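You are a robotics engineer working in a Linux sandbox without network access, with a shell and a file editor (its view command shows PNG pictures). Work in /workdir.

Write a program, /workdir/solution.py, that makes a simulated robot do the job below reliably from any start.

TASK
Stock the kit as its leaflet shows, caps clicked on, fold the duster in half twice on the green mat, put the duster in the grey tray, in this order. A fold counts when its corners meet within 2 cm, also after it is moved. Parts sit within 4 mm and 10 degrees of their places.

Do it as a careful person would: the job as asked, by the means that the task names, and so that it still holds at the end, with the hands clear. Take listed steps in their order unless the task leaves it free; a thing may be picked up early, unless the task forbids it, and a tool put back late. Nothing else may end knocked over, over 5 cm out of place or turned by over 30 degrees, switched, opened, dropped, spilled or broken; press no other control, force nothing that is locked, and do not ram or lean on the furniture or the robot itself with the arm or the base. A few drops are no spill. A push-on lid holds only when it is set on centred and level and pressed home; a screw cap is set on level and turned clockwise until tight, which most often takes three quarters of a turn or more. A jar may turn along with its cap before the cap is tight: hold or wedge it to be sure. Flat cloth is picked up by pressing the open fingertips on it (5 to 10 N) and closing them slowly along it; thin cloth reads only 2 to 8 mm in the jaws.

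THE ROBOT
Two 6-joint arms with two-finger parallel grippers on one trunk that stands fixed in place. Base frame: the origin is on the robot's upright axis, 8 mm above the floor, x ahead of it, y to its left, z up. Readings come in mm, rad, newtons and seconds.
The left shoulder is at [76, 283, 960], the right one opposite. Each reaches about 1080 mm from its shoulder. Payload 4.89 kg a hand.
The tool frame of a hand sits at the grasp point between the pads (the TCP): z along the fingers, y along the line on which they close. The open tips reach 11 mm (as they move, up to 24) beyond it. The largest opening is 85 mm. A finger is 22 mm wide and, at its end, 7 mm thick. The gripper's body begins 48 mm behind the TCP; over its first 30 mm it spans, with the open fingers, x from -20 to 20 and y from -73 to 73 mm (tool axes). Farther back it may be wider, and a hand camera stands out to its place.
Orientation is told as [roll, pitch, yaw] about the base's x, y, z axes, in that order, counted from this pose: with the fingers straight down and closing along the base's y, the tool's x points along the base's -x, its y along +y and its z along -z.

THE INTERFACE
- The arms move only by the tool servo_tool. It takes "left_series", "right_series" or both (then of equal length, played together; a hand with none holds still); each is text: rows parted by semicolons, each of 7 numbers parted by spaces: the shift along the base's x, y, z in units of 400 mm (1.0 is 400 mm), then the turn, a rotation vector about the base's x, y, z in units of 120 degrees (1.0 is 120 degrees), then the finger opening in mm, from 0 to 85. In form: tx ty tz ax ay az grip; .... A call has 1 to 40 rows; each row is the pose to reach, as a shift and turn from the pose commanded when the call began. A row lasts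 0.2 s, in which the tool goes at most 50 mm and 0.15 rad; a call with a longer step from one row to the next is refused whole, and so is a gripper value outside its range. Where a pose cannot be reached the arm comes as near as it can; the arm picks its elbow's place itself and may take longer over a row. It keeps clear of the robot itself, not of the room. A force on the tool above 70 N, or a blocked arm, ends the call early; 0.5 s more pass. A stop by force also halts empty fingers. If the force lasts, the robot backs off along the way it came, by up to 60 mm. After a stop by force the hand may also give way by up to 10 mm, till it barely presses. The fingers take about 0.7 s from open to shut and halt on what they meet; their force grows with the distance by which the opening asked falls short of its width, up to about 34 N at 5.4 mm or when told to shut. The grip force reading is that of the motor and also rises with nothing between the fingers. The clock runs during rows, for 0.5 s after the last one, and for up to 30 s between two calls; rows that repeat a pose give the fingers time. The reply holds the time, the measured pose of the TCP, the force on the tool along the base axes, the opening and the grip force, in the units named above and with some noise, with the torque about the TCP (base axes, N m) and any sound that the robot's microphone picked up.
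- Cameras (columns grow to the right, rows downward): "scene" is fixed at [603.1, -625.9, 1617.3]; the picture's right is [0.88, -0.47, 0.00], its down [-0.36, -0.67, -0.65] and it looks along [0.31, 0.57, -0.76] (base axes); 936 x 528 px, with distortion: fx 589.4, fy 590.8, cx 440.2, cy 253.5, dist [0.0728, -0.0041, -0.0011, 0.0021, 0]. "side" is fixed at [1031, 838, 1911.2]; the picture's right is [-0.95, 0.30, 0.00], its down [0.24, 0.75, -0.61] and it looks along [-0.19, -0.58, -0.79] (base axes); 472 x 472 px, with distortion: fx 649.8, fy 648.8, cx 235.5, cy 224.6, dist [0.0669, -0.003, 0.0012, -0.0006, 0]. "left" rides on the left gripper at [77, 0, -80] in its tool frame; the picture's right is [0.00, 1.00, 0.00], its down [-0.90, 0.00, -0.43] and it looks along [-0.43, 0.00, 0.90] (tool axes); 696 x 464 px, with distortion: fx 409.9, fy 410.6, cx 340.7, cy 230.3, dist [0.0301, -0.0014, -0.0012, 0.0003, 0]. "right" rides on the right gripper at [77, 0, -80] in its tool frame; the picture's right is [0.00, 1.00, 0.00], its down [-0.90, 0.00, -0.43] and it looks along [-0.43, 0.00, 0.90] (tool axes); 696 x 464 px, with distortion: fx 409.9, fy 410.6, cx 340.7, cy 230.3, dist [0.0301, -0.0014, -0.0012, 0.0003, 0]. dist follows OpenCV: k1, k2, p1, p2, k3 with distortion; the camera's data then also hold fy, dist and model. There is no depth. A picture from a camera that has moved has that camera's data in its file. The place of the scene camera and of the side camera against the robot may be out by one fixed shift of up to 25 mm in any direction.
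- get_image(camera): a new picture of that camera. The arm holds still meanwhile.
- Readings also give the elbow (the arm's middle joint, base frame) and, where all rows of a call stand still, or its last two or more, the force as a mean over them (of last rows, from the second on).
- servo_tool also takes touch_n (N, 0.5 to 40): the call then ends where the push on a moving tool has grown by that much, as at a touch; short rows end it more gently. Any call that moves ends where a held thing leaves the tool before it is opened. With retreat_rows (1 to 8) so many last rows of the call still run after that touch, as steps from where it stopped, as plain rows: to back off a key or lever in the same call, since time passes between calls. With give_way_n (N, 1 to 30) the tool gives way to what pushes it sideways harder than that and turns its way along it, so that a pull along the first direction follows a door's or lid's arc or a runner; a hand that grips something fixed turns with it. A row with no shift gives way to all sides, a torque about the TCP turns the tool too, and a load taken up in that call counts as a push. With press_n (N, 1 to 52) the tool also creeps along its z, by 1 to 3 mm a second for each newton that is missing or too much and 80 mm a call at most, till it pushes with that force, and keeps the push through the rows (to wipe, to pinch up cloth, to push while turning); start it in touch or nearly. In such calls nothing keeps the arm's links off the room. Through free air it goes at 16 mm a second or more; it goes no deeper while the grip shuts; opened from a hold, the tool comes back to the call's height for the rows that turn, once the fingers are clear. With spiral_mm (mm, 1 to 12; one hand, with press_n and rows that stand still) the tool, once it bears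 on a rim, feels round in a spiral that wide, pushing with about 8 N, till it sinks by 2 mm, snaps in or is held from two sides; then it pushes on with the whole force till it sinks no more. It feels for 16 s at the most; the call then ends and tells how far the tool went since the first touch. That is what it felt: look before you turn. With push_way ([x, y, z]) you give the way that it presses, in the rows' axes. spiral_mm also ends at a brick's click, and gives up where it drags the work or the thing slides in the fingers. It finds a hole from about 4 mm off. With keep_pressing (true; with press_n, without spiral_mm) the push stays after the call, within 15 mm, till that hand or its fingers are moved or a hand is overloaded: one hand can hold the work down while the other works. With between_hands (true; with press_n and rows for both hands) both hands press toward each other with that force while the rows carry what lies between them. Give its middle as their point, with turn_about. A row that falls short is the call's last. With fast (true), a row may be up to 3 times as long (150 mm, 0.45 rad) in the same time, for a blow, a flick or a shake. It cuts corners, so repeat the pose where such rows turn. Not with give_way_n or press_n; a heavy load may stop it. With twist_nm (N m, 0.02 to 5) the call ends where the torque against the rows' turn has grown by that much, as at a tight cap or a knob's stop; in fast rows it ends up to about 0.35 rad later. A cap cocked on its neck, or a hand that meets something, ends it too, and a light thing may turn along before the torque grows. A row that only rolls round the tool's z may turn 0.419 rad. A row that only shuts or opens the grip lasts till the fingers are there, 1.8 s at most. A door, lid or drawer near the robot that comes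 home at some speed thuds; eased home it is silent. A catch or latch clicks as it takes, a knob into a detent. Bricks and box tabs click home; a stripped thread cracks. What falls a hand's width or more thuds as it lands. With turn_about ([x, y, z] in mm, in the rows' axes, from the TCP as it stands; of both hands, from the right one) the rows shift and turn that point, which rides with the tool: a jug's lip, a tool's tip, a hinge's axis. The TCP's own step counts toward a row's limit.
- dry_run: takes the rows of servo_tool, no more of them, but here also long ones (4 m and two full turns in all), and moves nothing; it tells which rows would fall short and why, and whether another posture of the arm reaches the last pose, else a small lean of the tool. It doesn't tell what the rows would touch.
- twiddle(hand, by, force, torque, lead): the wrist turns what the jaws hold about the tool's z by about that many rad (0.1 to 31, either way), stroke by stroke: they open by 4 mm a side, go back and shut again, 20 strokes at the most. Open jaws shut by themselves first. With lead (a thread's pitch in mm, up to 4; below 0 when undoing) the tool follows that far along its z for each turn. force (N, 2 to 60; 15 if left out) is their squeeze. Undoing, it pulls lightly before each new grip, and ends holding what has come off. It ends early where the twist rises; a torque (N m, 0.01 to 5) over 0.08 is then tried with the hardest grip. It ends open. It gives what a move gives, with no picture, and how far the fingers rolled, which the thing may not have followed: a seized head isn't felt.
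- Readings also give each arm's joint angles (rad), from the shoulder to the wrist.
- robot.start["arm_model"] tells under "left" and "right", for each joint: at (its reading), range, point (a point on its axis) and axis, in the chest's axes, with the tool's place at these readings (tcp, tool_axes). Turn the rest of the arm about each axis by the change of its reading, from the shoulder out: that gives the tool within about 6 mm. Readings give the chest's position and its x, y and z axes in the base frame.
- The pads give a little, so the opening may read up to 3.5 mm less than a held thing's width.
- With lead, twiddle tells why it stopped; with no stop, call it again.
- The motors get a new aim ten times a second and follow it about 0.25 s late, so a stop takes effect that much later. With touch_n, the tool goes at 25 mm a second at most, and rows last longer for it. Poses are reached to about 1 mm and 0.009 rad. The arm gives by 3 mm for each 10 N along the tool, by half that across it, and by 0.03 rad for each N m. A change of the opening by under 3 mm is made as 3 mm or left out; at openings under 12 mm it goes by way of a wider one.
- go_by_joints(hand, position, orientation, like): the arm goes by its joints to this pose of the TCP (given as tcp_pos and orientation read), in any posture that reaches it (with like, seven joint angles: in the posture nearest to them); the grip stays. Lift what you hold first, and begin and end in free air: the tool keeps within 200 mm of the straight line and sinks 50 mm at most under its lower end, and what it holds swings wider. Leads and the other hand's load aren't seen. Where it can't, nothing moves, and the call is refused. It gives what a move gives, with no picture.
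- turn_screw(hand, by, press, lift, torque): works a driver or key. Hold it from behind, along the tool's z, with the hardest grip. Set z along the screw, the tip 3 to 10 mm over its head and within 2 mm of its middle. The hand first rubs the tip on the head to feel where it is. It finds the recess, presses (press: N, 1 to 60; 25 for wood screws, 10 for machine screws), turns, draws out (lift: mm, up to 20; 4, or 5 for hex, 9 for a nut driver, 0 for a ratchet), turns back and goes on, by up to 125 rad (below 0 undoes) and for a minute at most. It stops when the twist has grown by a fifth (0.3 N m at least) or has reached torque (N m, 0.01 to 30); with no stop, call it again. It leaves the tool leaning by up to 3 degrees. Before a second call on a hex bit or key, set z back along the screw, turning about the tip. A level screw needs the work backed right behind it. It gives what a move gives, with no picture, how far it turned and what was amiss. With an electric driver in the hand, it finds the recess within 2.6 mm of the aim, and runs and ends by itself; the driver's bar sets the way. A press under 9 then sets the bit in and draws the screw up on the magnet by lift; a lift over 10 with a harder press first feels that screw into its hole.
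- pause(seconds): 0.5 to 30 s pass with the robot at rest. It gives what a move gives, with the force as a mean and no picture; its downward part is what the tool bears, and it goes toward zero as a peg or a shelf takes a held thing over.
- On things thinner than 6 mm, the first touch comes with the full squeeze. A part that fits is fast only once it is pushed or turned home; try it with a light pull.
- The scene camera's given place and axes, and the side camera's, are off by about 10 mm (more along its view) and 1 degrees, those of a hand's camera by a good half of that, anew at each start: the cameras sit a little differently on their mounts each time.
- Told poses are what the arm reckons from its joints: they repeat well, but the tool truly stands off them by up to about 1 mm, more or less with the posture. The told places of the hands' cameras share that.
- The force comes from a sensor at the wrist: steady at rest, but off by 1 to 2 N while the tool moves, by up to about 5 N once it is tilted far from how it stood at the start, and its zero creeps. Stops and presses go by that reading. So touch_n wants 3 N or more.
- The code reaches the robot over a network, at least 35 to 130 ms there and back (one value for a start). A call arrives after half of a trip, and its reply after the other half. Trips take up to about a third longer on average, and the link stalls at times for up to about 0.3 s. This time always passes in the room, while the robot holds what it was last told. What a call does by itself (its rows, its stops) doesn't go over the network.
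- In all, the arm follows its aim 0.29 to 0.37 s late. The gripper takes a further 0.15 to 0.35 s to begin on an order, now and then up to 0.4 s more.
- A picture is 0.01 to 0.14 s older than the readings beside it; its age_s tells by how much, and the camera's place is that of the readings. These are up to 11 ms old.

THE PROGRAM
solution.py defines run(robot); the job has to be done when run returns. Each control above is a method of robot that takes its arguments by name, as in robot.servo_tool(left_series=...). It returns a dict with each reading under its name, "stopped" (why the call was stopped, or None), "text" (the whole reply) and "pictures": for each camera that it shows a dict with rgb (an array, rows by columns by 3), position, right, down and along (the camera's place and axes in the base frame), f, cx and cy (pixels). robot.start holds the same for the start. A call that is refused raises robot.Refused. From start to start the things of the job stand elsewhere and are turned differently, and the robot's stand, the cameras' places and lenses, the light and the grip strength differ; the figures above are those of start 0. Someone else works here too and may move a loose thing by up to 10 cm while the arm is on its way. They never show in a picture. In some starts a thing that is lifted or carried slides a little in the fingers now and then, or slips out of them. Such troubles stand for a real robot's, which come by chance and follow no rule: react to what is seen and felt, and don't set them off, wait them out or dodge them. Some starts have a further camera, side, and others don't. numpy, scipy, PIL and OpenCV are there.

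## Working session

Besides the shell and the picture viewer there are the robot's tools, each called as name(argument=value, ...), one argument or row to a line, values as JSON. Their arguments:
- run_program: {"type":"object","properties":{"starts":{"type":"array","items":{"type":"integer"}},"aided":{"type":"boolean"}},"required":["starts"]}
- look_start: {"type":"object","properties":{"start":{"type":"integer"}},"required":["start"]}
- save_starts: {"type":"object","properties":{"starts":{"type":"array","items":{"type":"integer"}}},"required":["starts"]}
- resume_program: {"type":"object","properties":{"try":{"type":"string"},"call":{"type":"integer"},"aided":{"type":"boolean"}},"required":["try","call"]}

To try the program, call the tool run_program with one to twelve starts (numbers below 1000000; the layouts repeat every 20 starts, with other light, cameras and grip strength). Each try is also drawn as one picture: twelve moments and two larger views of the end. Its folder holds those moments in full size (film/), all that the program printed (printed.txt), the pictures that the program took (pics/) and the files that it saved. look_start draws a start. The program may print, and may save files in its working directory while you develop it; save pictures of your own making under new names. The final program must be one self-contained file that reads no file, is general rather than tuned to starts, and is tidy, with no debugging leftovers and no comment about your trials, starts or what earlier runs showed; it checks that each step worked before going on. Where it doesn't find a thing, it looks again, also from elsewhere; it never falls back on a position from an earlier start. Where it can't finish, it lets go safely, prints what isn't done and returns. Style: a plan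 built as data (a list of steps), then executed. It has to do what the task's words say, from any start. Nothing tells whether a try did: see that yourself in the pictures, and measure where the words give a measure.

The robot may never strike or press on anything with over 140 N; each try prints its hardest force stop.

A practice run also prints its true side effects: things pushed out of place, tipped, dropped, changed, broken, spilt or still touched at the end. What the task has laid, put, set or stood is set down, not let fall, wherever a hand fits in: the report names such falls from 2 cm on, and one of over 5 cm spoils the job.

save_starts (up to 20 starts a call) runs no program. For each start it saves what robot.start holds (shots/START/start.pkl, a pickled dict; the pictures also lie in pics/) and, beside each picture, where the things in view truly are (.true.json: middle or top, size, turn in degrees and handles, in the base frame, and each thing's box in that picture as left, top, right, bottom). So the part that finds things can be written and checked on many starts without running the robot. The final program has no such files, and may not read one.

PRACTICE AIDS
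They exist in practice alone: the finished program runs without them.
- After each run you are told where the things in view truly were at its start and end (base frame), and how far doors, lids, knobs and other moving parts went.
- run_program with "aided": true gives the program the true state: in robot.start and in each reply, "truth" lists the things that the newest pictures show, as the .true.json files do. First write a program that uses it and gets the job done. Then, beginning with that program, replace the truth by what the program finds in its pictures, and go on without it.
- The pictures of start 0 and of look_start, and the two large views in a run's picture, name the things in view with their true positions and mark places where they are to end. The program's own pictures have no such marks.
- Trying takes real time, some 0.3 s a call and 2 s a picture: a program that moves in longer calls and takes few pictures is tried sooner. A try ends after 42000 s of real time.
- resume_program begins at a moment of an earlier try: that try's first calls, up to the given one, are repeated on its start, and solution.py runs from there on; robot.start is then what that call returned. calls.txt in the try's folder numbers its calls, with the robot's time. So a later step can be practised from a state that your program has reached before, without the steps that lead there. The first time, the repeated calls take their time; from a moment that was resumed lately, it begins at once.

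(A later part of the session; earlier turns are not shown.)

```bash
cd /workdir && ls . src dev && wc -l src/* && cat src/00* src/10*
```

```text
.:
__pycache__
dev
pics
runs
shots
solution.py
src
start0
v

dev:
b.sh
crop.py
e1.py
e2.py
e3.py
e4.py
ed.py
geo.py
last.sh
lib0.py
mont.py
replay.py
s1.py
s2.py
s3.py
s4.py
s5.py
slips.py
t1.py
t10.py
t11.py
t12.py
t13.py
t14.py
t15.py
t16.py
t2.py
t3.py
t4.py
t5.py
t6.py
t7.py
t8.py
t9.py
tail_common.py
truth.py

src:
00_head.py
10_arm.py
20_vision.py
30_kit.py
40_parts.py
50_plan.py
60_bench.py
   96 src/00_head.py
  176 src/10_arm.py
  134 src/20_vision.py
  102 src/30_kit.py
  155 src/40_parts.py
  195 src/50_plan.py
  313 src/60_bench.py
 1171 total
"""Stocks the cleaning kit, folds the duster twice on the mat and lays it in the tray.

Lengths are in mm, angles in rad and forces in N. The kit's frame has its origin on the table
under the middle of the tray, x toward the row of sockets, y along that row and z up.
"""
from collections import Counter
from contextlib import suppress
from dataclasses import dataclass
from itertools import permutations, product

import cv2
import numpy as np
from scipy.optimize import least_squares
from scipy.spatial.transform import Rotation


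class Setback(Exception):
    """A step did not turn out as meant."""


# ---------------------------------------------------------------------------------- geometry

X, Y, Z = np.eye(3)
LEVEL = X + Y
DOWN = np.diag([-1.0, 1.0, -1.0])
norm = np.linalg.norm


def unit(vector):
    return vector / np.maximum(norm(vector, axis=-1, keepdims=True), 1e-9)


def turn(rotation_vector):
    return Rotation.from_rotvec(rotation_vector).as_matrix()


def turn_between(start, end):
    return Rotation.from_matrix(end @ start.T).as_rotvec()


def swing(start, end):
    """The shortest rotation vector that takes one direction to another."""
    axis = np.cross(start, end)
    return unit(axis) * np.arctan2(norm(axis), start @ end)


def bearing(vector):
    return np.arctan2(vector[..., 1], vector[..., 0])


def toward(angle):
    return np.stack([np.cos(angle), np.sin(angle), np.zeros_like(angle)], -1)


def lattice(*ranges):
    return np.stack(np.meshgrid(*ranges, indexing="ij"), -1).reshape(-1, len(ranges)).astype(float)


def lathe(profile, sides=32):
    """Points on a body of revolution about z, from (height, radius) pairs."""
    ring = toward(np.linspace(0, 2 * np.pi, sides, endpoint=False))
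    return np.vstack([ring * radius + Z * height for height, radius in profile])


@dataclass(frozen=True, eq=False)
class Pose:
    """A place p and axes R; calling it carries points from its frame into the outer one."""
    p: np.ndarray
    R: np.ndarray

    def __call__(self, points):
        return np.asarray(points, float) @ self.R.T + self.p

    def __matmul__(self, other):
        return Pose(self(other.p), self.R @ other.R)

    def __add__(self, shift):
        return Pose(self.p + shift, self.R)

    @property
    def inverse(self):
        return Pose(-self.p @ self.R, self.R.T)

    @property
    def axis(self):
        return self.R[..., 2]

    def turned(self, rotation_vector, pivot):
        rotation = turn(rotation_vector)
        return Pose(pivot + rotation @ (self.p - pivot), rotation @ self.R)

    def nudged(self, change):
        """Shifted (mm) and turned (mrad) in its own axes."""
        return self @ Pose(change[:3], turn(change[3:] / 1000))


# -------------------------------------------------------------------------------------- arms

HANDS = ("left", "right")
SIDE = {"left": 1, "right": -1}
SHOULDER = {hand: np.array([60.0, 420.0 * SIDE[hand], 960.0]) for hand in HANDS}
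MIN_STRETCH, MAX_STRETCH = 200, 806
MAX_ROLL = 2.8
OPEN = 85


def tip_reach(opening):
    """How far the fingertips stand beyond the TCP."""
    return 24.5 - 57.15 * (1 - np.sqrt(1 - (opening / 114.3 - 0.1) ** 2))


def wrist(hand, pose):
    """The three wrist joints, the arm's stretch and the last joint's roll at tool poses."""
    last = pose.p - 242 * pose.axis
    offset = (last - SHOULDER[hand]) * LEVEL
    heading = bearing(offset) + SIDE[hand] * np.arcsin(127 / np.maximum(norm(offset, axis=-1), 127))
    across = toward(heading + np.pi / 2)
    back = unit(np.cross(across, pose.axis))
    middle = last + 100 * back
    first = middle + SIDE[hand] * 127 * across
    roll = np.arctan2(np.sum(pose.R[..., 1] * back, -1), np.sum(pose.R[..., 0] * back, -1))
    arm = first - SHOULDER[hand]
    stretch = norm(arm, axis=-1) * (np.sum(arm * toward(heading), -1) > 100)
    return np.stack([first, middle, last], -2), stretch, roll


def within_reach(hand, pose, pivot):
    """The pose, leant about the pivot as little as the arm's length calls for."""
    hinge = unit(np.cross(pivot - SHOULDER[hand], Z))
    for lean in sorted(np.arange(-1, 1, 0.01), key=abs):
        leant = pose.turned(hinge * lean, pivot)
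        if MIN_STRETCH < wrist(hand, leant)[1] < MAX_STRETCH:
            return leant
    raise Setback(f"the {hand} arm does not reach")


def attitude(hand, pose):
    """The tool's lean and yaw, the yaw counted so that the last joint stays in its range."""
    lean = swing(-Z, pose.axis)
    yaw = bearing(turn(-lean) @ -pose.R[:, 0])
    rough = bearing(pose.p - SHOULDER[hand]) + wrist(hand, pose)[2]
    return lean + Z * (yaw + 2 * np.pi * np.round((rough - yaw) / (2 * np.pi)))


def trace(paths, step):
    """Fills in each hand's list of poses with steps short enough for a row, the hands in time."""
    knots = np.array([[[pose.p, attitude(hand, pose)] for pose in path]
                      for hand, path in paths.items()]).swapaxes(0, 1)
    track = [knots[0]]
    for here, there in zip(knots, knots[1:]):
        count = 1 + int((norm(there - here, axis=-1) / [step, 0.12]).max())
        track += list(np.linspace(here, there, count + 1)[1:])
    return {hand: [Pose(p, turn(angles * LEVEL) @ turn(angles * Z) @ DOWN) for p, angles in own]
            for hand, own in zip(paths, np.swapaxes(track, 0, 1))}


def in_range(hand, pose):
    """The pose, shifted toward or away from the shoulder as far as the arm's length calls for."""
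    while wrist(hand, pose)[1] < MIN_STRETCH:
        pose += 3 * X
    while wrist(hand, pose)[1] > MAX_STRETCH + 8:
        pose += 3 * unit((SHOULDER[hand] - pose.p) * LEVEL)
    return pose


def finger_boxes(opening):
    """The fingers and their links as boxes, each a range of the tool's x, y and z."""
    tip = tip_reach(opening)
    return [((-wide, wide), (side * opening / 2, side * min(opening / 2 + thick, 73)),
             (tip - back, tip - front))
            for wide, thick, front, back in ((11, 7.5, 0, 6), (11, 13.5, 6, 40), (15, 32, 40, 55),
                                             (18, 45, 55, 70), (20, 73, 70, 120))
            for side in (-1, 1)]


class Rig:
    """The robot, moved by absolute poses, with its newest readings."""

    def __init__(self, robot):
        self.robot = robot
        self.reply = robot.start
        self.clicked = False
        self.opening = dict.fromkeys(HANDS, OPEN)
        self.trim = {hand: np.zeros(6) for hand in HANDS}
        self.gain = {hand: np.ones(3) for hand in HANDS}
        self.mount = {hand: self.pose(hand).inverse @ Shot(robot.start["pictures"][hand]).pose
                      for hand in HANDS}

    def pose(self, hand):
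        axes = Rotation.from_euler("xyz", self.reply[f"{hand}_orientation"]).as_matrix() @ DOWN
        return Pose(np.array(self.reply[f"{hand}_tcp_pos"], float), axes)

    def width(self, hand):
        return self.reply[f"{hand}_gripper_width"]

    def look(self, hand):
        self.pause(0.5)
        picture = self.robot.get_image(camera=hand)["pictures"][hand]
        shot = Shot(picture, self.trim[hand], self.gain[hand])
        for box in finger_boxes(self.width(hand))[:6]:
            shot.hidden |= shot.cover(self.pose(hand)(lattice(*box)))
        return shot

    def pause(self, seconds):
        self.reply = self.robot.pause(seconds=seconds)

    def send(self, rows, **options):
        """Plays rows of (shift, turn, opening) for each hand; tells whether they were stopped."""
        series = {}
        for hand, steps in rows.items():
            numbers = [[*shift / 400, *spin / np.radians(120), gap] for shift, spin, gap in steps]
            series[f"{hand}_series"] = ";".join(" ".join(f"{n:.6f}" for n in row) for row in numbers)
            self.opening[hand] = steps[-1][2]
        self.reply = self.robot.servo_tool(**series, **options)
        heard = self.reply["text"].partition("heard")[2].partition("\n")[0]
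        self.clicked |= "snap" in heard or "click" in heard
        return bool(self.reply["stopped"])

    def follow(self, paths, step=45, **options):
        """Takes the hands through their lists of poses; tells whether they were stopped."""
        tracks = trace({hand: [self.pose(hand), *path] for hand, path in paths.items()}, step)
        for first in range(0, min(map(len, tracks.values())) - 1, 40):
            rows = {hand: [(pose.p - track[first].p, turn_between(track[first].R, pose.R),
                            self.opening[hand]) for pose in track[first + 1:first + 41]]
                    for hand, track in tracks.items()}
            if self.send(rows, **options):
                return True
        return False

    def go(self, hand, *path, step=45):
        """Moves one hand through free air."""
        if self.follow({hand: path}, step) or norm(self.pose(hand).p - path[-1].p) > 25:
            raise Setback(f"the {hand} hand was held up: {self.reply['stopped']}")

    def settle(self, hand, point, place):
        """Takes up what little a point of the tool is off its place."""
        for _ in range(3):
            if norm(place - self.pose(hand)(point)) > 0.5:
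                self.shift(hand, place - self.pose(hand)(point))
        if norm(place - self.pose(hand)(point)) > 3:
            raise Setback(f"the {hand} hand falls short")

    def shift(self, hand, shift, step=45, **options):
        return self.follow({hand: [self.pose(hand) + shift]}, step, **options)

    def grip(self, hand, opening, rows=1, **options):
        return self.send({hand: [(0 * Z, 0 * Z, opening)] * rows}, **options)

    def press(self, hand, force, rows=6, **options):
        self.grip(hand, self.opening[hand], rows, press_n=force, push_way=[0, 0, -1], **options)

    def relax(self, hand):
        """Gives way as far as the arm is sprung by a push."""
        force = np.array(self.reply[f"{hand}_ft_force"])
        if norm(force) > 5:
            self.shift(hand, force * [0.13, 0.13, 0.25])

    def park(self, hand):
        """Lifts the hand and draws it back to its own side."""
        now = self.pose(hand)
        rest = SHOULDER[hand] + [400, 130 * SIDE[hand], 100]
        risen = Pose(now.p * LEVEL + Z * max(now.p[2], rest[2] - 80), now.R)
        self.go(hand, in_range(hand, risen), Pose(rest, DOWN))

    def view_pose(self, hand, target, distance, tilt, side=0.0, roll=0.0):
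        """The tool pose from which the camera has the target in the part clear of the fingers."""
        sight = turn(Z * (bearing(target - SHOULDER[hand]) + side)) @ turn(-Y * tilt)
        axes = sight @ np.column_stack([Y, X, -Z]) @ turn(Z * roll) @ turn(-X * 0.2)
        camera = Pose(target + distance * sight[:, 2], axes)
        return within_reach(hand, camera @ self.mount[hand].inverse, target)
```

```bash
cd /workdir && cat src/20* src/30*
```

```text
# ---------------------------------------------------------------------------------- pictures

# Boxes of hue, saturation and value, in pictures scaled so that the kit is a middle grey.
ANY = (-360, 360)
COLOURS = {
    "white": [((-10, 70), (0.05, 0.2), (0.35, 9)), (ANY, (0, 0.2), (0.72, 9))],
    "teal": [((125, 195), (0.17, 1), (0.08, 9))],
    "purple": [((250, 310), (0.15, 1), (0.08, 9)), ((-50, -10), (0.1, 0.3), (0.08, 9))],
    "red": [((-8, 11), (0.6, 1), (0.15, 9))],
    "yellow": [((39, 56), (0.72, 1), (0.25, 9))],
    "black": [(ANY, (0, 0.55), (0, 0.2))],
    "orange": [((11, 25), (0.62, 1), (0.55, 9)), ((11, 23), (0.76, 1), (0.3, 9))],
    "blue": [((208, 240), (0.3, 1), (0.06, 9))],
    "pink": [((-35, -3), (0.25, 0.72), (0.15, 9))],
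    "green": [((115, 165), (0.18, 1), (0.08, 9))],
    "table": [((28, 46), (0.2, 0.43), (0.22, 9))],
}


def sample(image, pixels):
    """Image values at pixel places of any shape; NaN outside the image."""
    flat = np.clip(pixels.reshape(-1, 2), -9, 9999).astype(np.float32)
    rows = np.resize(flat, (len(flat) // 1024 + 1, 1024, 2))
    values = cv2.remap(image, rows, None, cv2.INTER_LINEAR, borderValue=(np.nan,) * 3)
    return values.reshape(-1, *image.shape[2:])[:len(flat)].reshape(pixels.shape[:-1] + image.shape[2:])


class Shot:
    """A picture with its camera, corrected for the mount's error and the colour cast."""

    def __init__(self, picture, trim=np.zeros(6), gain=1.0):
        axes = np.column_stack([picture["right"], picture["down"], picture["along"]])
        told = Pose(np.array(picture["position"], float), Rotation.from_matrix(axes).as_matrix())
        self.pose = told.nudged(trim)
        self.rgb = (picture["rgb"] * gain / 255).astype(np.float32)
        self.focus = np.array([picture["f"], picture.get("fy", picture["f"])])
        self.centre = np.array([picture["cx"], picture["cy"]])
        self.lens = picture.get("dist", [0] * 5)
        self.hidden = np.zeros(self.rgb.shape[:2], bool)
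        self.masks = {}

    def pixels(self, local):
        """Where points given in the camera's own frame appear."""
        flat = np.clip(local[..., :2] / np.maximum(local[..., 2:], 1e-3), -2, 2)
        x, y = flat[..., 0], flat[..., 1]
        k1, k2, p1, p2, k3 = self.lens
        r = x * x + y * y
        bulge = 1 + r * (k1 + r * (k2 + r * k3)) + 2 * (p1 * y + p2 * x)
        return np.stack([x * bulge + p2 * r, y * bulge + p1 * r], -1) * self.focus + self.centre

    def project(self, points):
        return self.pixels(self.pose.inverse(points))

    def at(self, image, points):
        return sample(image, self.project(points))

    def mask(self, colour):
        """1 where the picture has that colour, 0 where it has not, NaN where it is hidden."""
        if colour not in self.masks:
            mask = self.darkness() if colour == "dark" else self.coloured(COLOURS[colour])
            self.masks[colour] = np.where(self.hidden, np.nan, mask)
        return self.masks[colour]

    def darkness(self):
        """High where the picture is much darker than its surroundings."""
        grey = cv2.GaussianBlur(self.rgb.mean(2), (0, 0), 1) + 0.01
        return np.clip(1.6 * (1 - grey / cv2.dilate(grey, np.ones((21, 21)))), 0, 1)

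    def coloured(self, boxes):
        hsv = cv2.cvtColor(cv2.GaussianBlur(self.rgb, (0, 0), 0.8), cv2.COLOR_RGB2HSV)
        hsv[..., 0] = (hsv[..., 0] + 50) % 360 - 50
        mask = np.any([cv2.inRange(hsv, *np.array(box, float).T) for box in boxes], 0)
        return cv2.GaussianBlur(mask.astype(np.float32), (0, 0), 0.8)

    def cover(self, points):
        """The pixels that a convex body covers, and a narrow border."""
        hull = cv2.convexHull(self.project(points).round().astype(np.int32))
        covered = cv2.fillConvexPoly(np.zeros(self.hidden.shape, np.uint8), hull, 1)
        return cv2.polylines(covered, [hull], True, 1, 3) > 0


def match_outline(rgb, mask, corners, reach):
    """Seeks the edge of a masked region across the convex outline of some pixels.

    Gives weights that mix the corners into outline points, the outline's normals there,
    the edge found along each normal, and which points of the outline were in view.
    """
    hull = cv2.convexHull(corners.astype(np.float32), returnPoints=False).ravel()
    sides = corners[np.roll(hull, -1)] - corners[hull]
    marks = np.r_[0, np.cumsum(norm(sides, axis=1))]
    spots = np.interp((np.arange(80) + 0.5) / 80 * marks[-1], marks, np.arange(len(marks)))
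    side = np.minimum(spots.astype(int), len(hull) - 1)
    share, pick = (spots - side)[:, None], np.eye(len(corners))
    mix = pick[hull[side]] * (1 - share) + pick[np.roll(hull, -1)[side]] * share
    normals = unit(sides[side][:, ::-1] * [1, -1])
    offsets = np.arange(-reach - 2.5, reach + 2.6, 0.5)
    lines = (mix @ corners)[:, None] + offsets[:, None] * normals[:, None]
    strips = lines + np.array([-1, 0, 1])[:, None, None, None] * unit(sides[side])[:, None]
    colour, inside = sample(rgb, strips).mean(0), sample(mask, strips).mean(0)
    drop = np.nan_to_num(inside[:, :-10] - inside[:, 10:])
    slope = np.nan_to_num(norm(colour[:, 3:-7] - colour[:, 7:-3], axis=-1))
    best, each = np.argmax(slope * np.clip(drop, 0, 0.5), 1), np.arange(len(mix))
    near = np.abs(offsets[5:-5] - offsets[5 + best, None]) <= 1.5
    peak = near * np.maximum(slope - 0.6 * slope[each, best, None], 0) + 1e-9
    found = mix @ corners + normals * (peak @ offsets[5:-5] / peak.sum(1))[:, None]
    good = (drop[each, best] > 0.3) & (slope[each, best] > 0.25 * np.percentile(slope[each, best], 80))
    return mix[good], normals[good], found[good], np.isfinite(inside.sum(1)) | good


def fit_outlines(model, images, spread, reaches=(8, 4, 2), start=None, weights=None):
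    """Finds the numbers for which the outlines that model(numbers) gives lie on edges.

    images holds a picture and a mask for each outline, spread the likely size of each number.
    Gives the numbers and, for each outline, the share of it that met an edge.
    """
    numbers = np.zeros(len(spread)) if start is None else start

    def gaps(trial):
        return [np.sum((mix @ corners - found) * normals, 1)
                for corners, (mix, normals, found, _) in zip(model(trial), matches)]

    def cost(trial):
        gap = np.concatenate(gaps(trial)) / (0.25 * reach)
        return np.r_[weight * np.sign(gap) * np.sqrt(np.log1p(gap ** 2)), trial / spread]

    for reach in reaches:
        matches = [match_outline(*image, corners, reach)
                   for image, corners in zip(images, model(numbers))]
        weight = np.repeat(weights or [1] * len(images), [len(match[0]) for match in matches])
        numbers = least_squares(cost, numbers, x_scale=spread, ftol=1e-4, method="lm").x
    return numbers, np.array([np.sum(np.abs(gap) < 1.2) / max(match[3].sum(), 30)
                              for gap, match in zip(gaps(numbers), matches)])


# ----------------------------------------------------------------------------------- the kit

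SOCKET_Y = np.array([94.0, 48, 6, -28, -60, -96])
SOCKET_RADIUS = np.array([17.0, 17, 13, 8, 8, 10])
ROW = np.array([150.0, 0, 39.5])
SOCKET_FLOOR, TRAY_FLOOR = 8, 4
RIMS = np.array([ROW + Y * y + lathe([(0, radius)], 64) for y, radius in zip(SOCKET_Y, SOCKET_RADIUS)])
PADS = np.array([[[6.5, y, 10.3], [-6.5, y, 10.3], [-9.7, y, 9], [-11, y, 5.8], [-11, y, -10],
                  [4, y, -10]] for y in (-42.6, 42.6)])
SEARCH_HEIGHT = 770
CALIBRATION_VIEWS = {"left": [(330, 0.3, 0, 1.2), (330, 0.3, 0, -1.2), (230, 0.5, 0, 0)],
                     "right": [(400, 0.7, 0, 0.8), (400, 0.7, 0, -0.8), (300, 0.7, 0, 0)]}


def spot_kit(shot):
    """The kit's rough frame, from its row of six dark holes, or None."""
    xs, ys, cell = np.arange(250, 1350, 1.5), np.arange(-800, 900, 1.5), 1.5
    grey = shot.at(shot.rgb.mean(2), lattice(xs, ys, [SEARCH_HEIGHT])).reshape(len(xs), -1)
    grey = cv2.GaussianBlur(np.nan_to_num(grey), (0, 0), 0.8)
    dark = grey < 0.62 * cv2.morphologyEx(grey, cv2.MORPH_CLOSE, np.ones((27, 27)))
    _, _, stats, centres = cv2.connectedComponentsWithStats(dark.astype(np.uint8))
    radii = np.sqrt(stats[:, 4] / np.pi) * cell
    round_ones = (radii > 4) & (radii < 26) & (stats[:, 2:4].max(1) * cell < 2.7 * radii)
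    holes, radii = centres[round_ones, ::-1] * cell + [xs[0], ys[0]], radii[round_ones]
    for first, last in permutations(holes, 2):
        along = (first - last) / np.ptp(SOCKET_Y)
        scale = norm(along)
        if not 0.7 < scale < 1.4:
            continue
        middle = first - along * SOCKET_Y[0]
        gaps = norm(middle + SOCKET_Y[:, None, None] * along - holes, axis=2)
        sizes = radii[gaps.argmin(1)] / scale
        if gaps.min(1).max() < 3 and np.abs(sizes - SOCKET_RADIUS).max() < 2.5:
            centre = shot.pose.p + (np.r_[middle, SEARCH_HEIGHT] - shot.pose.p) / scale
            axes = turn(Z * (bearing(along) - np.pi / 2))
            return Pose(centre - axes @ ROW, axes)
    return None


def search_kit(rig):
    """Looks for the kit in the first pictures, then from above all over the table."""
    def shots():
        yield from (Shot(picture) for picture in rig.robot.start["pictures"].values())
        for x, y in product((820, 650, 1000), (200, 450, -50)):
            rig.go("left", rig.view_pose("left", np.array([x, y, SEARCH_HEIGHT]), 430, 0.5))
            yield rig.look("left")

    for rough in filter(None, map(spot_kit, shots())):
        rig.go("left", rig.view_pose("left", rough(ROW), 380, 0.45))
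        kit = spot_kit(rig.look("left"))
        if kit:
            return kit
    raise Setback("the kit is not to be seen")


def rough_mount(fingers, mount):
    """The shift of a hand's camera that brings the open pads onto their outline in a picture."""
    edges = np.linspace(PADS[:, [0, 3]], PADS[:, [1, 4]], 8)
    outward = 1.5 * np.array([Z, -X])
    shifts = lattice(np.arange(-20, 21), np.arange(-20, 21), np.arange(-24, 25, 2))
    grey = np.log(cv2.GaussianBlur(fingers.rgb.mean(2), (0, 0), 1.5) + 0.03)
    outer, inner = (sample(grey, fingers.pixels(mount.inverse(spots.reshape(-1, 3)) - shifts[:, None]))
                    for spots in (edges + outward, edges - outward))
    return shifts[np.argmax(np.nan_to_num(np.minimum(outer - inner, 0.6)).mean(1))]


def calibrate(rig, hand, kit):
    """Finds how a camera sits on its hand, and its colour cast, from the fingers and the sockets."""
    rig.trim[hand], rig.gain[hand] = np.zeros(6), np.ones(3)
    shots = []
    for view in CALIBRATION_VIEWS[hand]:
        rig.go(hand, rig.view_pose(hand, kit(ROW), *view))
        shots.append(rig.look(hand))
    fingers, mount = Shot(rig.robot.start["pictures"][hand]), rig.mount[hand]
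    fingers.rgb = np.mean([shot.rgb for shot in (fingers, *shots)], 0)
    shift = rough_mount(fingers, mount)
    kit = next((spot + shot.pose.R @ shift for shot in shots[::-1] if (spot := spot_kit(shot))), kit)

    def kit_at(numbers):
        return kit.nudged(np.r_[numbers[6:9], 0, 0, numbers[9]])

    def appearances(numbers, points):
        return [shot.pixels(shot.pose.nudged(numbers[:6]).inverse(kit_at(numbers)(points)))
                for shot in shots]

    def model(numbers):
        pads = fingers.pixels(mount.nudged(numbers[:6]).inverse(PADS))
        return [*pads, *np.concatenate(appearances(numbers, RIMS))]

    images = [(fingers.rgb, fingers.darkness())] * len(PADS)
    for shot in shots:
        images += [(shot.rgb, shot.darkness())] * len(RIMS)
    numbers, seen = fit_outlines(model, images, [8] * 3 + [10] * 3 + [20] * 4, (10, 6, 3, 2),
                                 np.r_[shift, np.zeros(7)], [10, 10] + [1] * (len(images) - 2))
    if seen[:2].min() < 0.3 or seen[2:].reshape(len(shots), -1).mean(1).min() < 0.4:
        raise Setback(f"the {hand} camera could not be calibrated")
    top = appearances(numbers, ROW + lattice([-24, 24], np.arange(-100, 101, 10), [0]))
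    greys = np.vstack([sample(shot.rgb, pixels) for shot, pixels in zip(shots, top)])
    rig.trim[hand], rig.gain[hand] = numbers[:6], 0.5 / np.nanmedian(greys, 0)
    return kit_at(numbers)
```

```bash
cd /workdir && cat src/40* src/50*
```

```text
# --------------------------------------------------------------------------------- the parts

@dataclass(frozen=True)
class Kind:
    """A sort of part. Its coloured body and its head are (height, radius) pairs from its foot."""
    name: str
    colour: str
    body: tuple
    head: tuple
    keep_free: float
    sunk: float = 0

    @property
    def radius(self):
        return max(radius for _, radius in self.body)

    @property
    def barrel(self):
        return max(height for height, radius in self.body if radius > 0.8 * self.radius)

    @property
    def length(self):
        return (self.body + self.head)[-1][0]


HOLDER_FLOOR = 6
NECK = ((68, 6.2), (78, 6.2), (80, 4.1))
BRISTLES = ((88, 5), (104, 5.5))
FLASK = ((0, 15), (1.5, 16), (60, 16), (68, 8))
HANDLE = ((0, 6), (1.5, 7), (75, 7), (78, 6))
WHITE = Kind("white bottle", "white", FLASK, NECK, 38)
TEAL = Kind("teal bottle", "teal", FLASK, NECK, 38)
TUBE = Kind("swab tube", "purple", ((0, 11), (1.5, 12), (60, 12), (68, 7.7)), NECK, 38)
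SOFT = Kind("red brush", "red", HANDLE, BRISTLES, 50, 22)
BRASS = Kind("yellow brush", "yellow", HANDLE, BRISTLES, 50, 22)
PEN = Kind("pen", "black", ((0, 8), (1.5, 9), (78, 9)), ((86, 5.5), (98, 1)), 50, 22)
CAP = Kind("bottle cap", "orange", ((0, 10.5), (1, 11), (16, 11), (18, 9.5)), (), 1.5)
PEN_CAP = Kind("pen cap", "blue", ((0, 9), (21, 9), (25, 7.3)), (), -1)
SOCKETS = [Kind("socket", "dark", ((0, radius),), (), 0) for radius in SOCKET_RADIUS]


@dataclass(eq=False)
class Part:
    """A part whose pose has its origin at the foot and z toward the head."""
    kind: Kind
    pose: Pose

    @property
    def upright(self):
        return self.pose.axis[2] > 0.95

    @property
    def middle(self):
        return self.pose(Z * self.kind.barrel / 2)

    def reversed(self):
        return Part(self.kind, self.pose.turned(np.pi * self.pose.R[:, 0], self.middle))

    def body(self, sunk):
        """What shows of the body when it stands that deep in a hole, with the gap round it."""
        mouth = [(sunk, self.kind.radius + 1)] if sunk else []
        return self.pose(lathe(mouth + [ring for ring in self.kind.body if ring[0] >= sunk], 48))

    def solid(self):
        return self.pose(lathe(self.kind.body + self.kind.head))


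def floor_at(kit, points):
    """The height of what a thing would rest on there: table, tray or socket block."""
    x, y, _ = np.moveaxis(kit.inverse(points), -1, 0)
    block = ROW[2] * (np.abs(x - ROW[0]) < 33)
    return kit.p[2] + (np.abs(y) < 120) * np.where(np.abs(x) < 118, TRAY_FLOOR, block)


def likeness(shots, kind, feet, axis, sunk):
    """For trial places of a part, how well its colour fills its outline and ends there."""
    spots = [(share, angle) for share in (0, 0.25, 0.5, 0.75, 1) for angle in (0, np.pi)]
    spots += [(0, -np.pi * k / 4) for k in (1, 2, 3)]
    spots += [] if kind.head else [(1, np.pi * k / 4) for k in (1, 2, 3)]
    shares, angles = np.array(spots).T[..., None, None]
    spine = feet + axis * (sunk + shares * (kind.barrel - sunk))
    contrasts = []
    for shot in shots:
        sight = unit(spine[4] - shot.pose.p)
        across = unit(np.cross(axis, sight))
        across, along = across * np.cos(angles), np.cross(sight, across) * np.sin(angles)
        rim = spine + kind.radius * (across + along * np.abs(sight @ axis)[:, None])
        mask, outward = shot.mask(kind.colour), 2.5 * (across + along)
        rays, top = rim + outward - shot.pose.p, spine[8] - shot.pose.p
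        slope = rays @ axis + 1e-9
        behind_top = norm(rays * (top @ axis / slope)[..., None] - top, axis=-1) < kind.radius + 1
        contrast = shot.at(mask, rim - outward) - shot.at(mask, rim + outward)
        contrasts.append(np.where(behind_top, np.nan, contrast))
    contrasts = np.vstack(contrasts)
    return np.nansum(contrasts, 0) / (np.isfinite(contrasts).sum(0) + 0.7 * len(spots))


def body_images(shots, part):
    """Each picture with the mask of a part's body, less what its own head may cover."""
    head = part.pose(lathe([(part.kind.body[-1][0], 5), *part.kind.head]))
    return [(shot.rgb, np.where(shot.cover(head) & bool(part.kind.head), np.nan,
                                shot.mask(part.kind.colour))) for shot in shots]


def refine(shots, part, sunk, spread, reaches=(8, 4, 2)):
    """The part moved onto its outline in the pictures, and the share of the outline that fits."""
    solids, images = [part.pose.inverse(part.body(sunk))], body_images(shots, part)
    if part.kind.head is NECK:
        solids.append(lathe(NECK))
        images += [(shot.rgb, shot.mask("white")) for shot in shots]

    def pose_at(numbers):
        return part.pose.turned(numbers[3:] / 1000, part.middle) + numbers[:3]

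    numbers, seen = fit_outlines(
        lambda numbers: [shot.project(pose_at(numbers)(solid)) for solid in solids for shot in shots],
        images, spread, reaches)
    return Part(part.kind, pose_at(numbers)), seen[:len(shots)].max()


STANDING = np.array([5, 5, 1e-3, 1e-3, 1e-3, 1e-3])
HELD = np.array([3, 3, 0.3, 60, 60, 1e-3])
LYING = np.array([5, 5, 0.3, 20, 20, 200])


def sharpen(shots, part):
    """Refines the pose of a loose part."""
    if abs(part.pose.axis[2]) > 0.95:
        return refine(shots, part, part.kind.sunk, STANDING)
    return refine(shots, part, 0, LYING)


def spot_parts(shots, kit, kind, count, area):
    """Up to count loose parts of a kind at the given spots, standing or lying, likeliest first."""
    ground = area * LEVEL + Z * floor_at(kit, area)[:, None]
    half = kind.barrel / 2
    stances = [(Z * (half + HOLDER_FLOOR * bool(kind.sunk)), [Z], kind.sunk),
               (Z * kind.radius, toward(np.arange(0, np.pi, 3 / (half + kind.radius))), 0)]
    trials = []
    for rise, directions, sunk in stances:
        hits = np.array([shot.at(shot.mask(kind.colour), ground + rise) for shot in shots])
        middles = (ground + rise)[np.nansum(hits, 0) > 0.45 * np.isfinite(hits).sum(0) + 0.3]
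        for axis in directions if len(middles) else []:
            feet, axes = middles - axis * half, np.tile(axis, (len(middles), 1))
            trials.append(np.c_[likeness(shots, kind, feet, axis, sunk), feet, axes, middles])
    trials, found = np.vstack(trials or [np.zeros((0, 10))]), []
    while len(found) < count + 3 and trials[:, 0].max(initial=0) > 0.22:
        score, *best = trials[trials[:, 0].argmax()]
        foot, axis, middle = np.reshape(best, (3, 3))
        trials = trials[norm(trials[:, 7:] - middle, axis=1) > 1.8 * kind.radius]
        part, seen = sharpen(shots, Part(kind, Pose(foot, turn(swing(Z, axis)))))
        found.append((score * seen * (1.3 if part.upright else 1), part))
    return [part for merit, part in sorted(found, key=lambda item: -item[0])[:count] if merit > 0.2]


# ------------------------------------------------------------------------ obstacles and grasps

LEAVE_PLAY = 4


def hand_points(opening):
    """Points all over the hand and its camera, in the tool's frame."""
    housings = [((-56, -30), (-18, 18), (-122, -85)), ((62, 102), (-22, 22), (-120, -82)),
                ((38, 62), (-10, 10), (-130, -108))]
    points = [lathe([(-height, 38) for height in range(104, 243, 12)], 24)]
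    for index, box in enumerate(finger_boxes(opening) + housings):
        spacing = 4 if index < 4 else 9
        grid = lattice(*(np.linspace(a, b, 2 + int(abs(b - a) / spacing)) for a, b in box))
        points.append(grid[((grid == grid.min(0)) | (grid == grid.max(0))).any(1)])
    return np.vstack(points)


WRIST_SHELL = lathe([(-62, 0), (-57, 25), (-44, 44), (-25, 57), (0, 62)], 16)


def arm_points(hand, pose, local):
    """The hand's points at a pose, with the undersides of the wrist joints."""
    points = pose(local) - 8 * Z * (local[:, 2:] < -30)
    return np.vstack([points, *(joint + WRIST_SHELL for joint in wrist(hand, pose)[0])])


def disc(radius):
    return cv2.getStructuringElement(cv2.MORPH_ELLIPSE, (2 * radius + 1,) * 2)


def opened(mask, radius):
    """The mask without its pieces narrower than a disc."""
    return cv2.morphologyEx(mask.astype(np.uint8), cv2.MORPH_OPEN, disc(radius)) > 0


class Relief:
    """Heights over the table, in cells of 1 mm laid out along the kit's axes."""
    XS, YS = np.arange(-300, 520), np.arange(-300, 620)

    def __init__(self, frame, heights=None):
        self.frame = frame
        self.heights = np.zeros((len(self.XS), len(self.YS)), np.uint8) if heights is None else heights

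    def cells(self, points):
        cells = (self.frame.inverse(points)[:, :2] - [self.XS[0], self.YS[0]]).round()
        return np.clip(cells, 0, np.subtract(self.heights.shape, 1)).astype(np.int32)

    def footprint(self, points):
        hull = cv2.convexHull(np.ascontiguousarray(self.cells(points)[:, ::-1]))
        return cv2.fillConvexPoly(np.zeros_like(self.heights), hull, 1)

    def add(self, points):
        height = np.uint8(np.clip(points[:, 2].max() - self.frame.p[2], 0, 255))
        self.heights = np.maximum(self.heights, self.footprint(points) * height)

    def widened(self, margin):
        return Relief(self.frame, cv2.dilate(self.heights, disc(margin)))

    def depth(self, points):
        """How deep the deepest of the points lies; below zero where all are clear."""
        return np.max(self.heights[tuple(self.cells(points).T)] + self.frame.p[2] - points[:, 2])


def known_relief(kit, parts):
    """The kit and the given parts."""
    relief = Relief(kit)
    for box in (((118, 182), (-120, 120), [ROW[2]]), ((-118, -109), (-120, 120), [27]),
                ((109, 118), (-120, 120), [27]), ((-118, 118), (112, 120), [27]),
                ((-118, 118), (-120, -112), [27])):
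        relief.add(kit(lattice(*box)))
    for part in parts:
        profile = part.kind.body + part.kind.head
        for piece in zip(profile) if part.upright else [profile]:
            relief.add(part.pose(lathe(piece)))
    return relief


def clutter_relief(shots, kit, parts):
    """Other things, from where no picture shows bare table: low, large, or the leaning leaflet."""
    relief = Relief(kit)
    ground = kit(lattice(relief.XS[::2], relief.YS[::2], [0])).reshape(len(relief.XS) // 2, -1, 3)

    def views(*colours):
        return np.array([shot.at(sum(map(shot.mask, colours)), ground) for shot in shots])

    bare = views("table", "green", "pink")
    covered = np.isfinite(bare).any(0) & ~np.any([opened(view > 0.5, 1) for view in bare], 0)
    covered &= np.cumsum(np.any([opened(view > 0.9, 4) for view in bare], 0), 0) > 0
    for own in (kit(lattice([-125, 205], [-128, 126], [0])), *(part.solid() for part in parts)):
        covered &= relief.footprint(own)[::2, ::2] == 0
    low = opened(covered, 4)
    large = opened(~opened(~low, 8), 20)
    paper = large & (np.cumsum(large & opened((views("white") > 0.5).any(0), 3), 0) > 0)
    heights = np.maximum(low * 32, np.where(paper, 4 * np.cumsum(large, 0), 110 * large))
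    heights = np.pad(np.minimum(heights, 255)[1:-1, 1:-1], 1).astype(np.uint8)
    relief = Relief(kit, heights.repeat(2, 0).repeat(2, 1))
    held = [part.pose.p for part in parts if part.kind.sunk and part.upright
            and floor_at(kit, part.pose.p) == kit.p[2]]
    if len(held) > 1:
        block = lattice([-26, 26], [-23, 23], [24]) @ turn(Z * bearing(held[0] - held[-1])).T
        relief.add(np.vstack([foot + block for foot in held]))
    return relief


class Room:
    """What the left arm has to keep clear of."""

    def __init__(self, kit, parts, clutter):
        known = known_relief(kit, parts)
        self.layers = [(known.widened(margin), price)
                       for margin, price in ((0, np.inf), (2, 6), (4, 4), (8, 3), (15, 1))]
        self.layers += [(clutter.widened(margin), price) for margin, price in ((2, 15), (15, 3))]

    def price(self, pose, local):
        points = arm_points("left", pose, local)
        return sum(price for relief, price in self.layers if relief.depth(points) > 0)

    def lift_needed(self, points):
        return max(relief.depth(points) for relief, _ in self.layers) + 15


@dataclass
class Grasp:
    """A part's pose in the tool's frame, and the tool's poses where it takes and leaves it."""
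    price: float = np.inf
    opening: float = OPEN
    hold: Pose = None
    take: Pose = None
    leave: Pose = None


def tool_axes(axis, pitched):
    """The tool's axes that close level across a part, held at that pitch, and point down enough."""
    if abs(axis[2]) > 0.95:
        closing = unit(np.cross(axis, toward(np.radians(np.arange(0, 360, 6)))))
    else:
        closing = unit(np.cross(axis, [Z, -Z]))
    axes = np.stack([np.cross(closing, axis), closing, 0 * closing + axis], -1) @ pitched.T
    return axes[axes[:, 2, 2] < -0.5]


def hold_pose(kind, pitched, ups, higher):
    """Where a part sits in the fingers, so that their tips clear what it rests on at both ends."""
    tip, axis = tip_reach(2 * kind.radius), pitched[:, 2]
    corners = np.array([[-11, 0, tip], [11, 0, tip]])
    centre, along = Z * (tip - 10), kind.barrel / 2
    for up in sorted(ups, key=lambda up: abs(up @ axis)):
        above = np.max((centre - corners) @ up)
        if abs(up @ axis) < 0.95:
            centre = centre - up * max(0, above - kind.radius + 1.5)
        else:
            along = kind.keep_free + higher + above if up @ axis > 0 else kind.length - 1.5 - above
    return Pose(centre - axis * along, pitched)


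def cheapest(room, axes, foot, hold, local, bound):
    """Of the tool poses with those axes that have the part at foot, the best one and its price."""
    poses = Pose(foot - axes @ hold.p, axes)
    _, stretch, roll = wrist("left", poses)
    stretch = np.maximum(stretch, wrist("left", poses + Z * 70)[1] - 8)
    prices = 6 * np.arccos(np.minimum(-axes[:, 2, 2], 1)) ** 2 + 0.5 * np.abs(roll)
    prices += np.maximum(stretch - 770, 0) / 35
    cramped = wrist("left", poses + -75 * poses.axis)[1] < MIN_STRETCH
    prices[cramped | (stretch > MAX_STRETCH) | (np.abs(roll) > MAX_ROLL)] = np.inf
    best = np.inf, None
    for index in np.argsort(prices):
        if prices[index] >= min(best[0], bound):
            break
        pose = Pose(poses.p[index], axes[index])
        price = prices[index] + room.price(pose, local)
        best = (price, pose) if price < best[0] else best
    return best


def plan_grasp(room, part, goal, room_at_goal):
    """The grasp with the most room and least lean that brings a part to the goal."""
    best, width = Grasp(), 2 * part.kind.radius
    narrow = hand_points(width + LEAVE_PLAY)
    for higher, play in product((0, 5, 10) if part.kind.head else (0,), (12, 6)):
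        wide, surcharge = hand_points(width + play), (higher + 12 - play) / 3
        for pitch in sorted(np.radians(np.arange(-180, 180, 5)), key=abs):
            pitched = turn(Y * (np.pi - pitch))
            takes, leaves = tool_axes(part.pose.axis, pitched), tool_axes(goal.axis, pitched)
            if not (len(takes) and len(leaves)):
                continue
            hold = hold_pose(part.kind, pitched, [takes[0, 2], leaves[0, 2]], higher)
            bound = best.price - surcharge
            first, take = cheapest(room, takes, part.pose.p, hold, wide, bound)
            if first < bound:
                second, leave = cheapest(room_at_goal, leaves, goal.p, hold, narrow, bound - first)
                if first + second < bound:
                    best = Grasp(first + second + surcharge, width + play, hold, take, leave)
    return best
```

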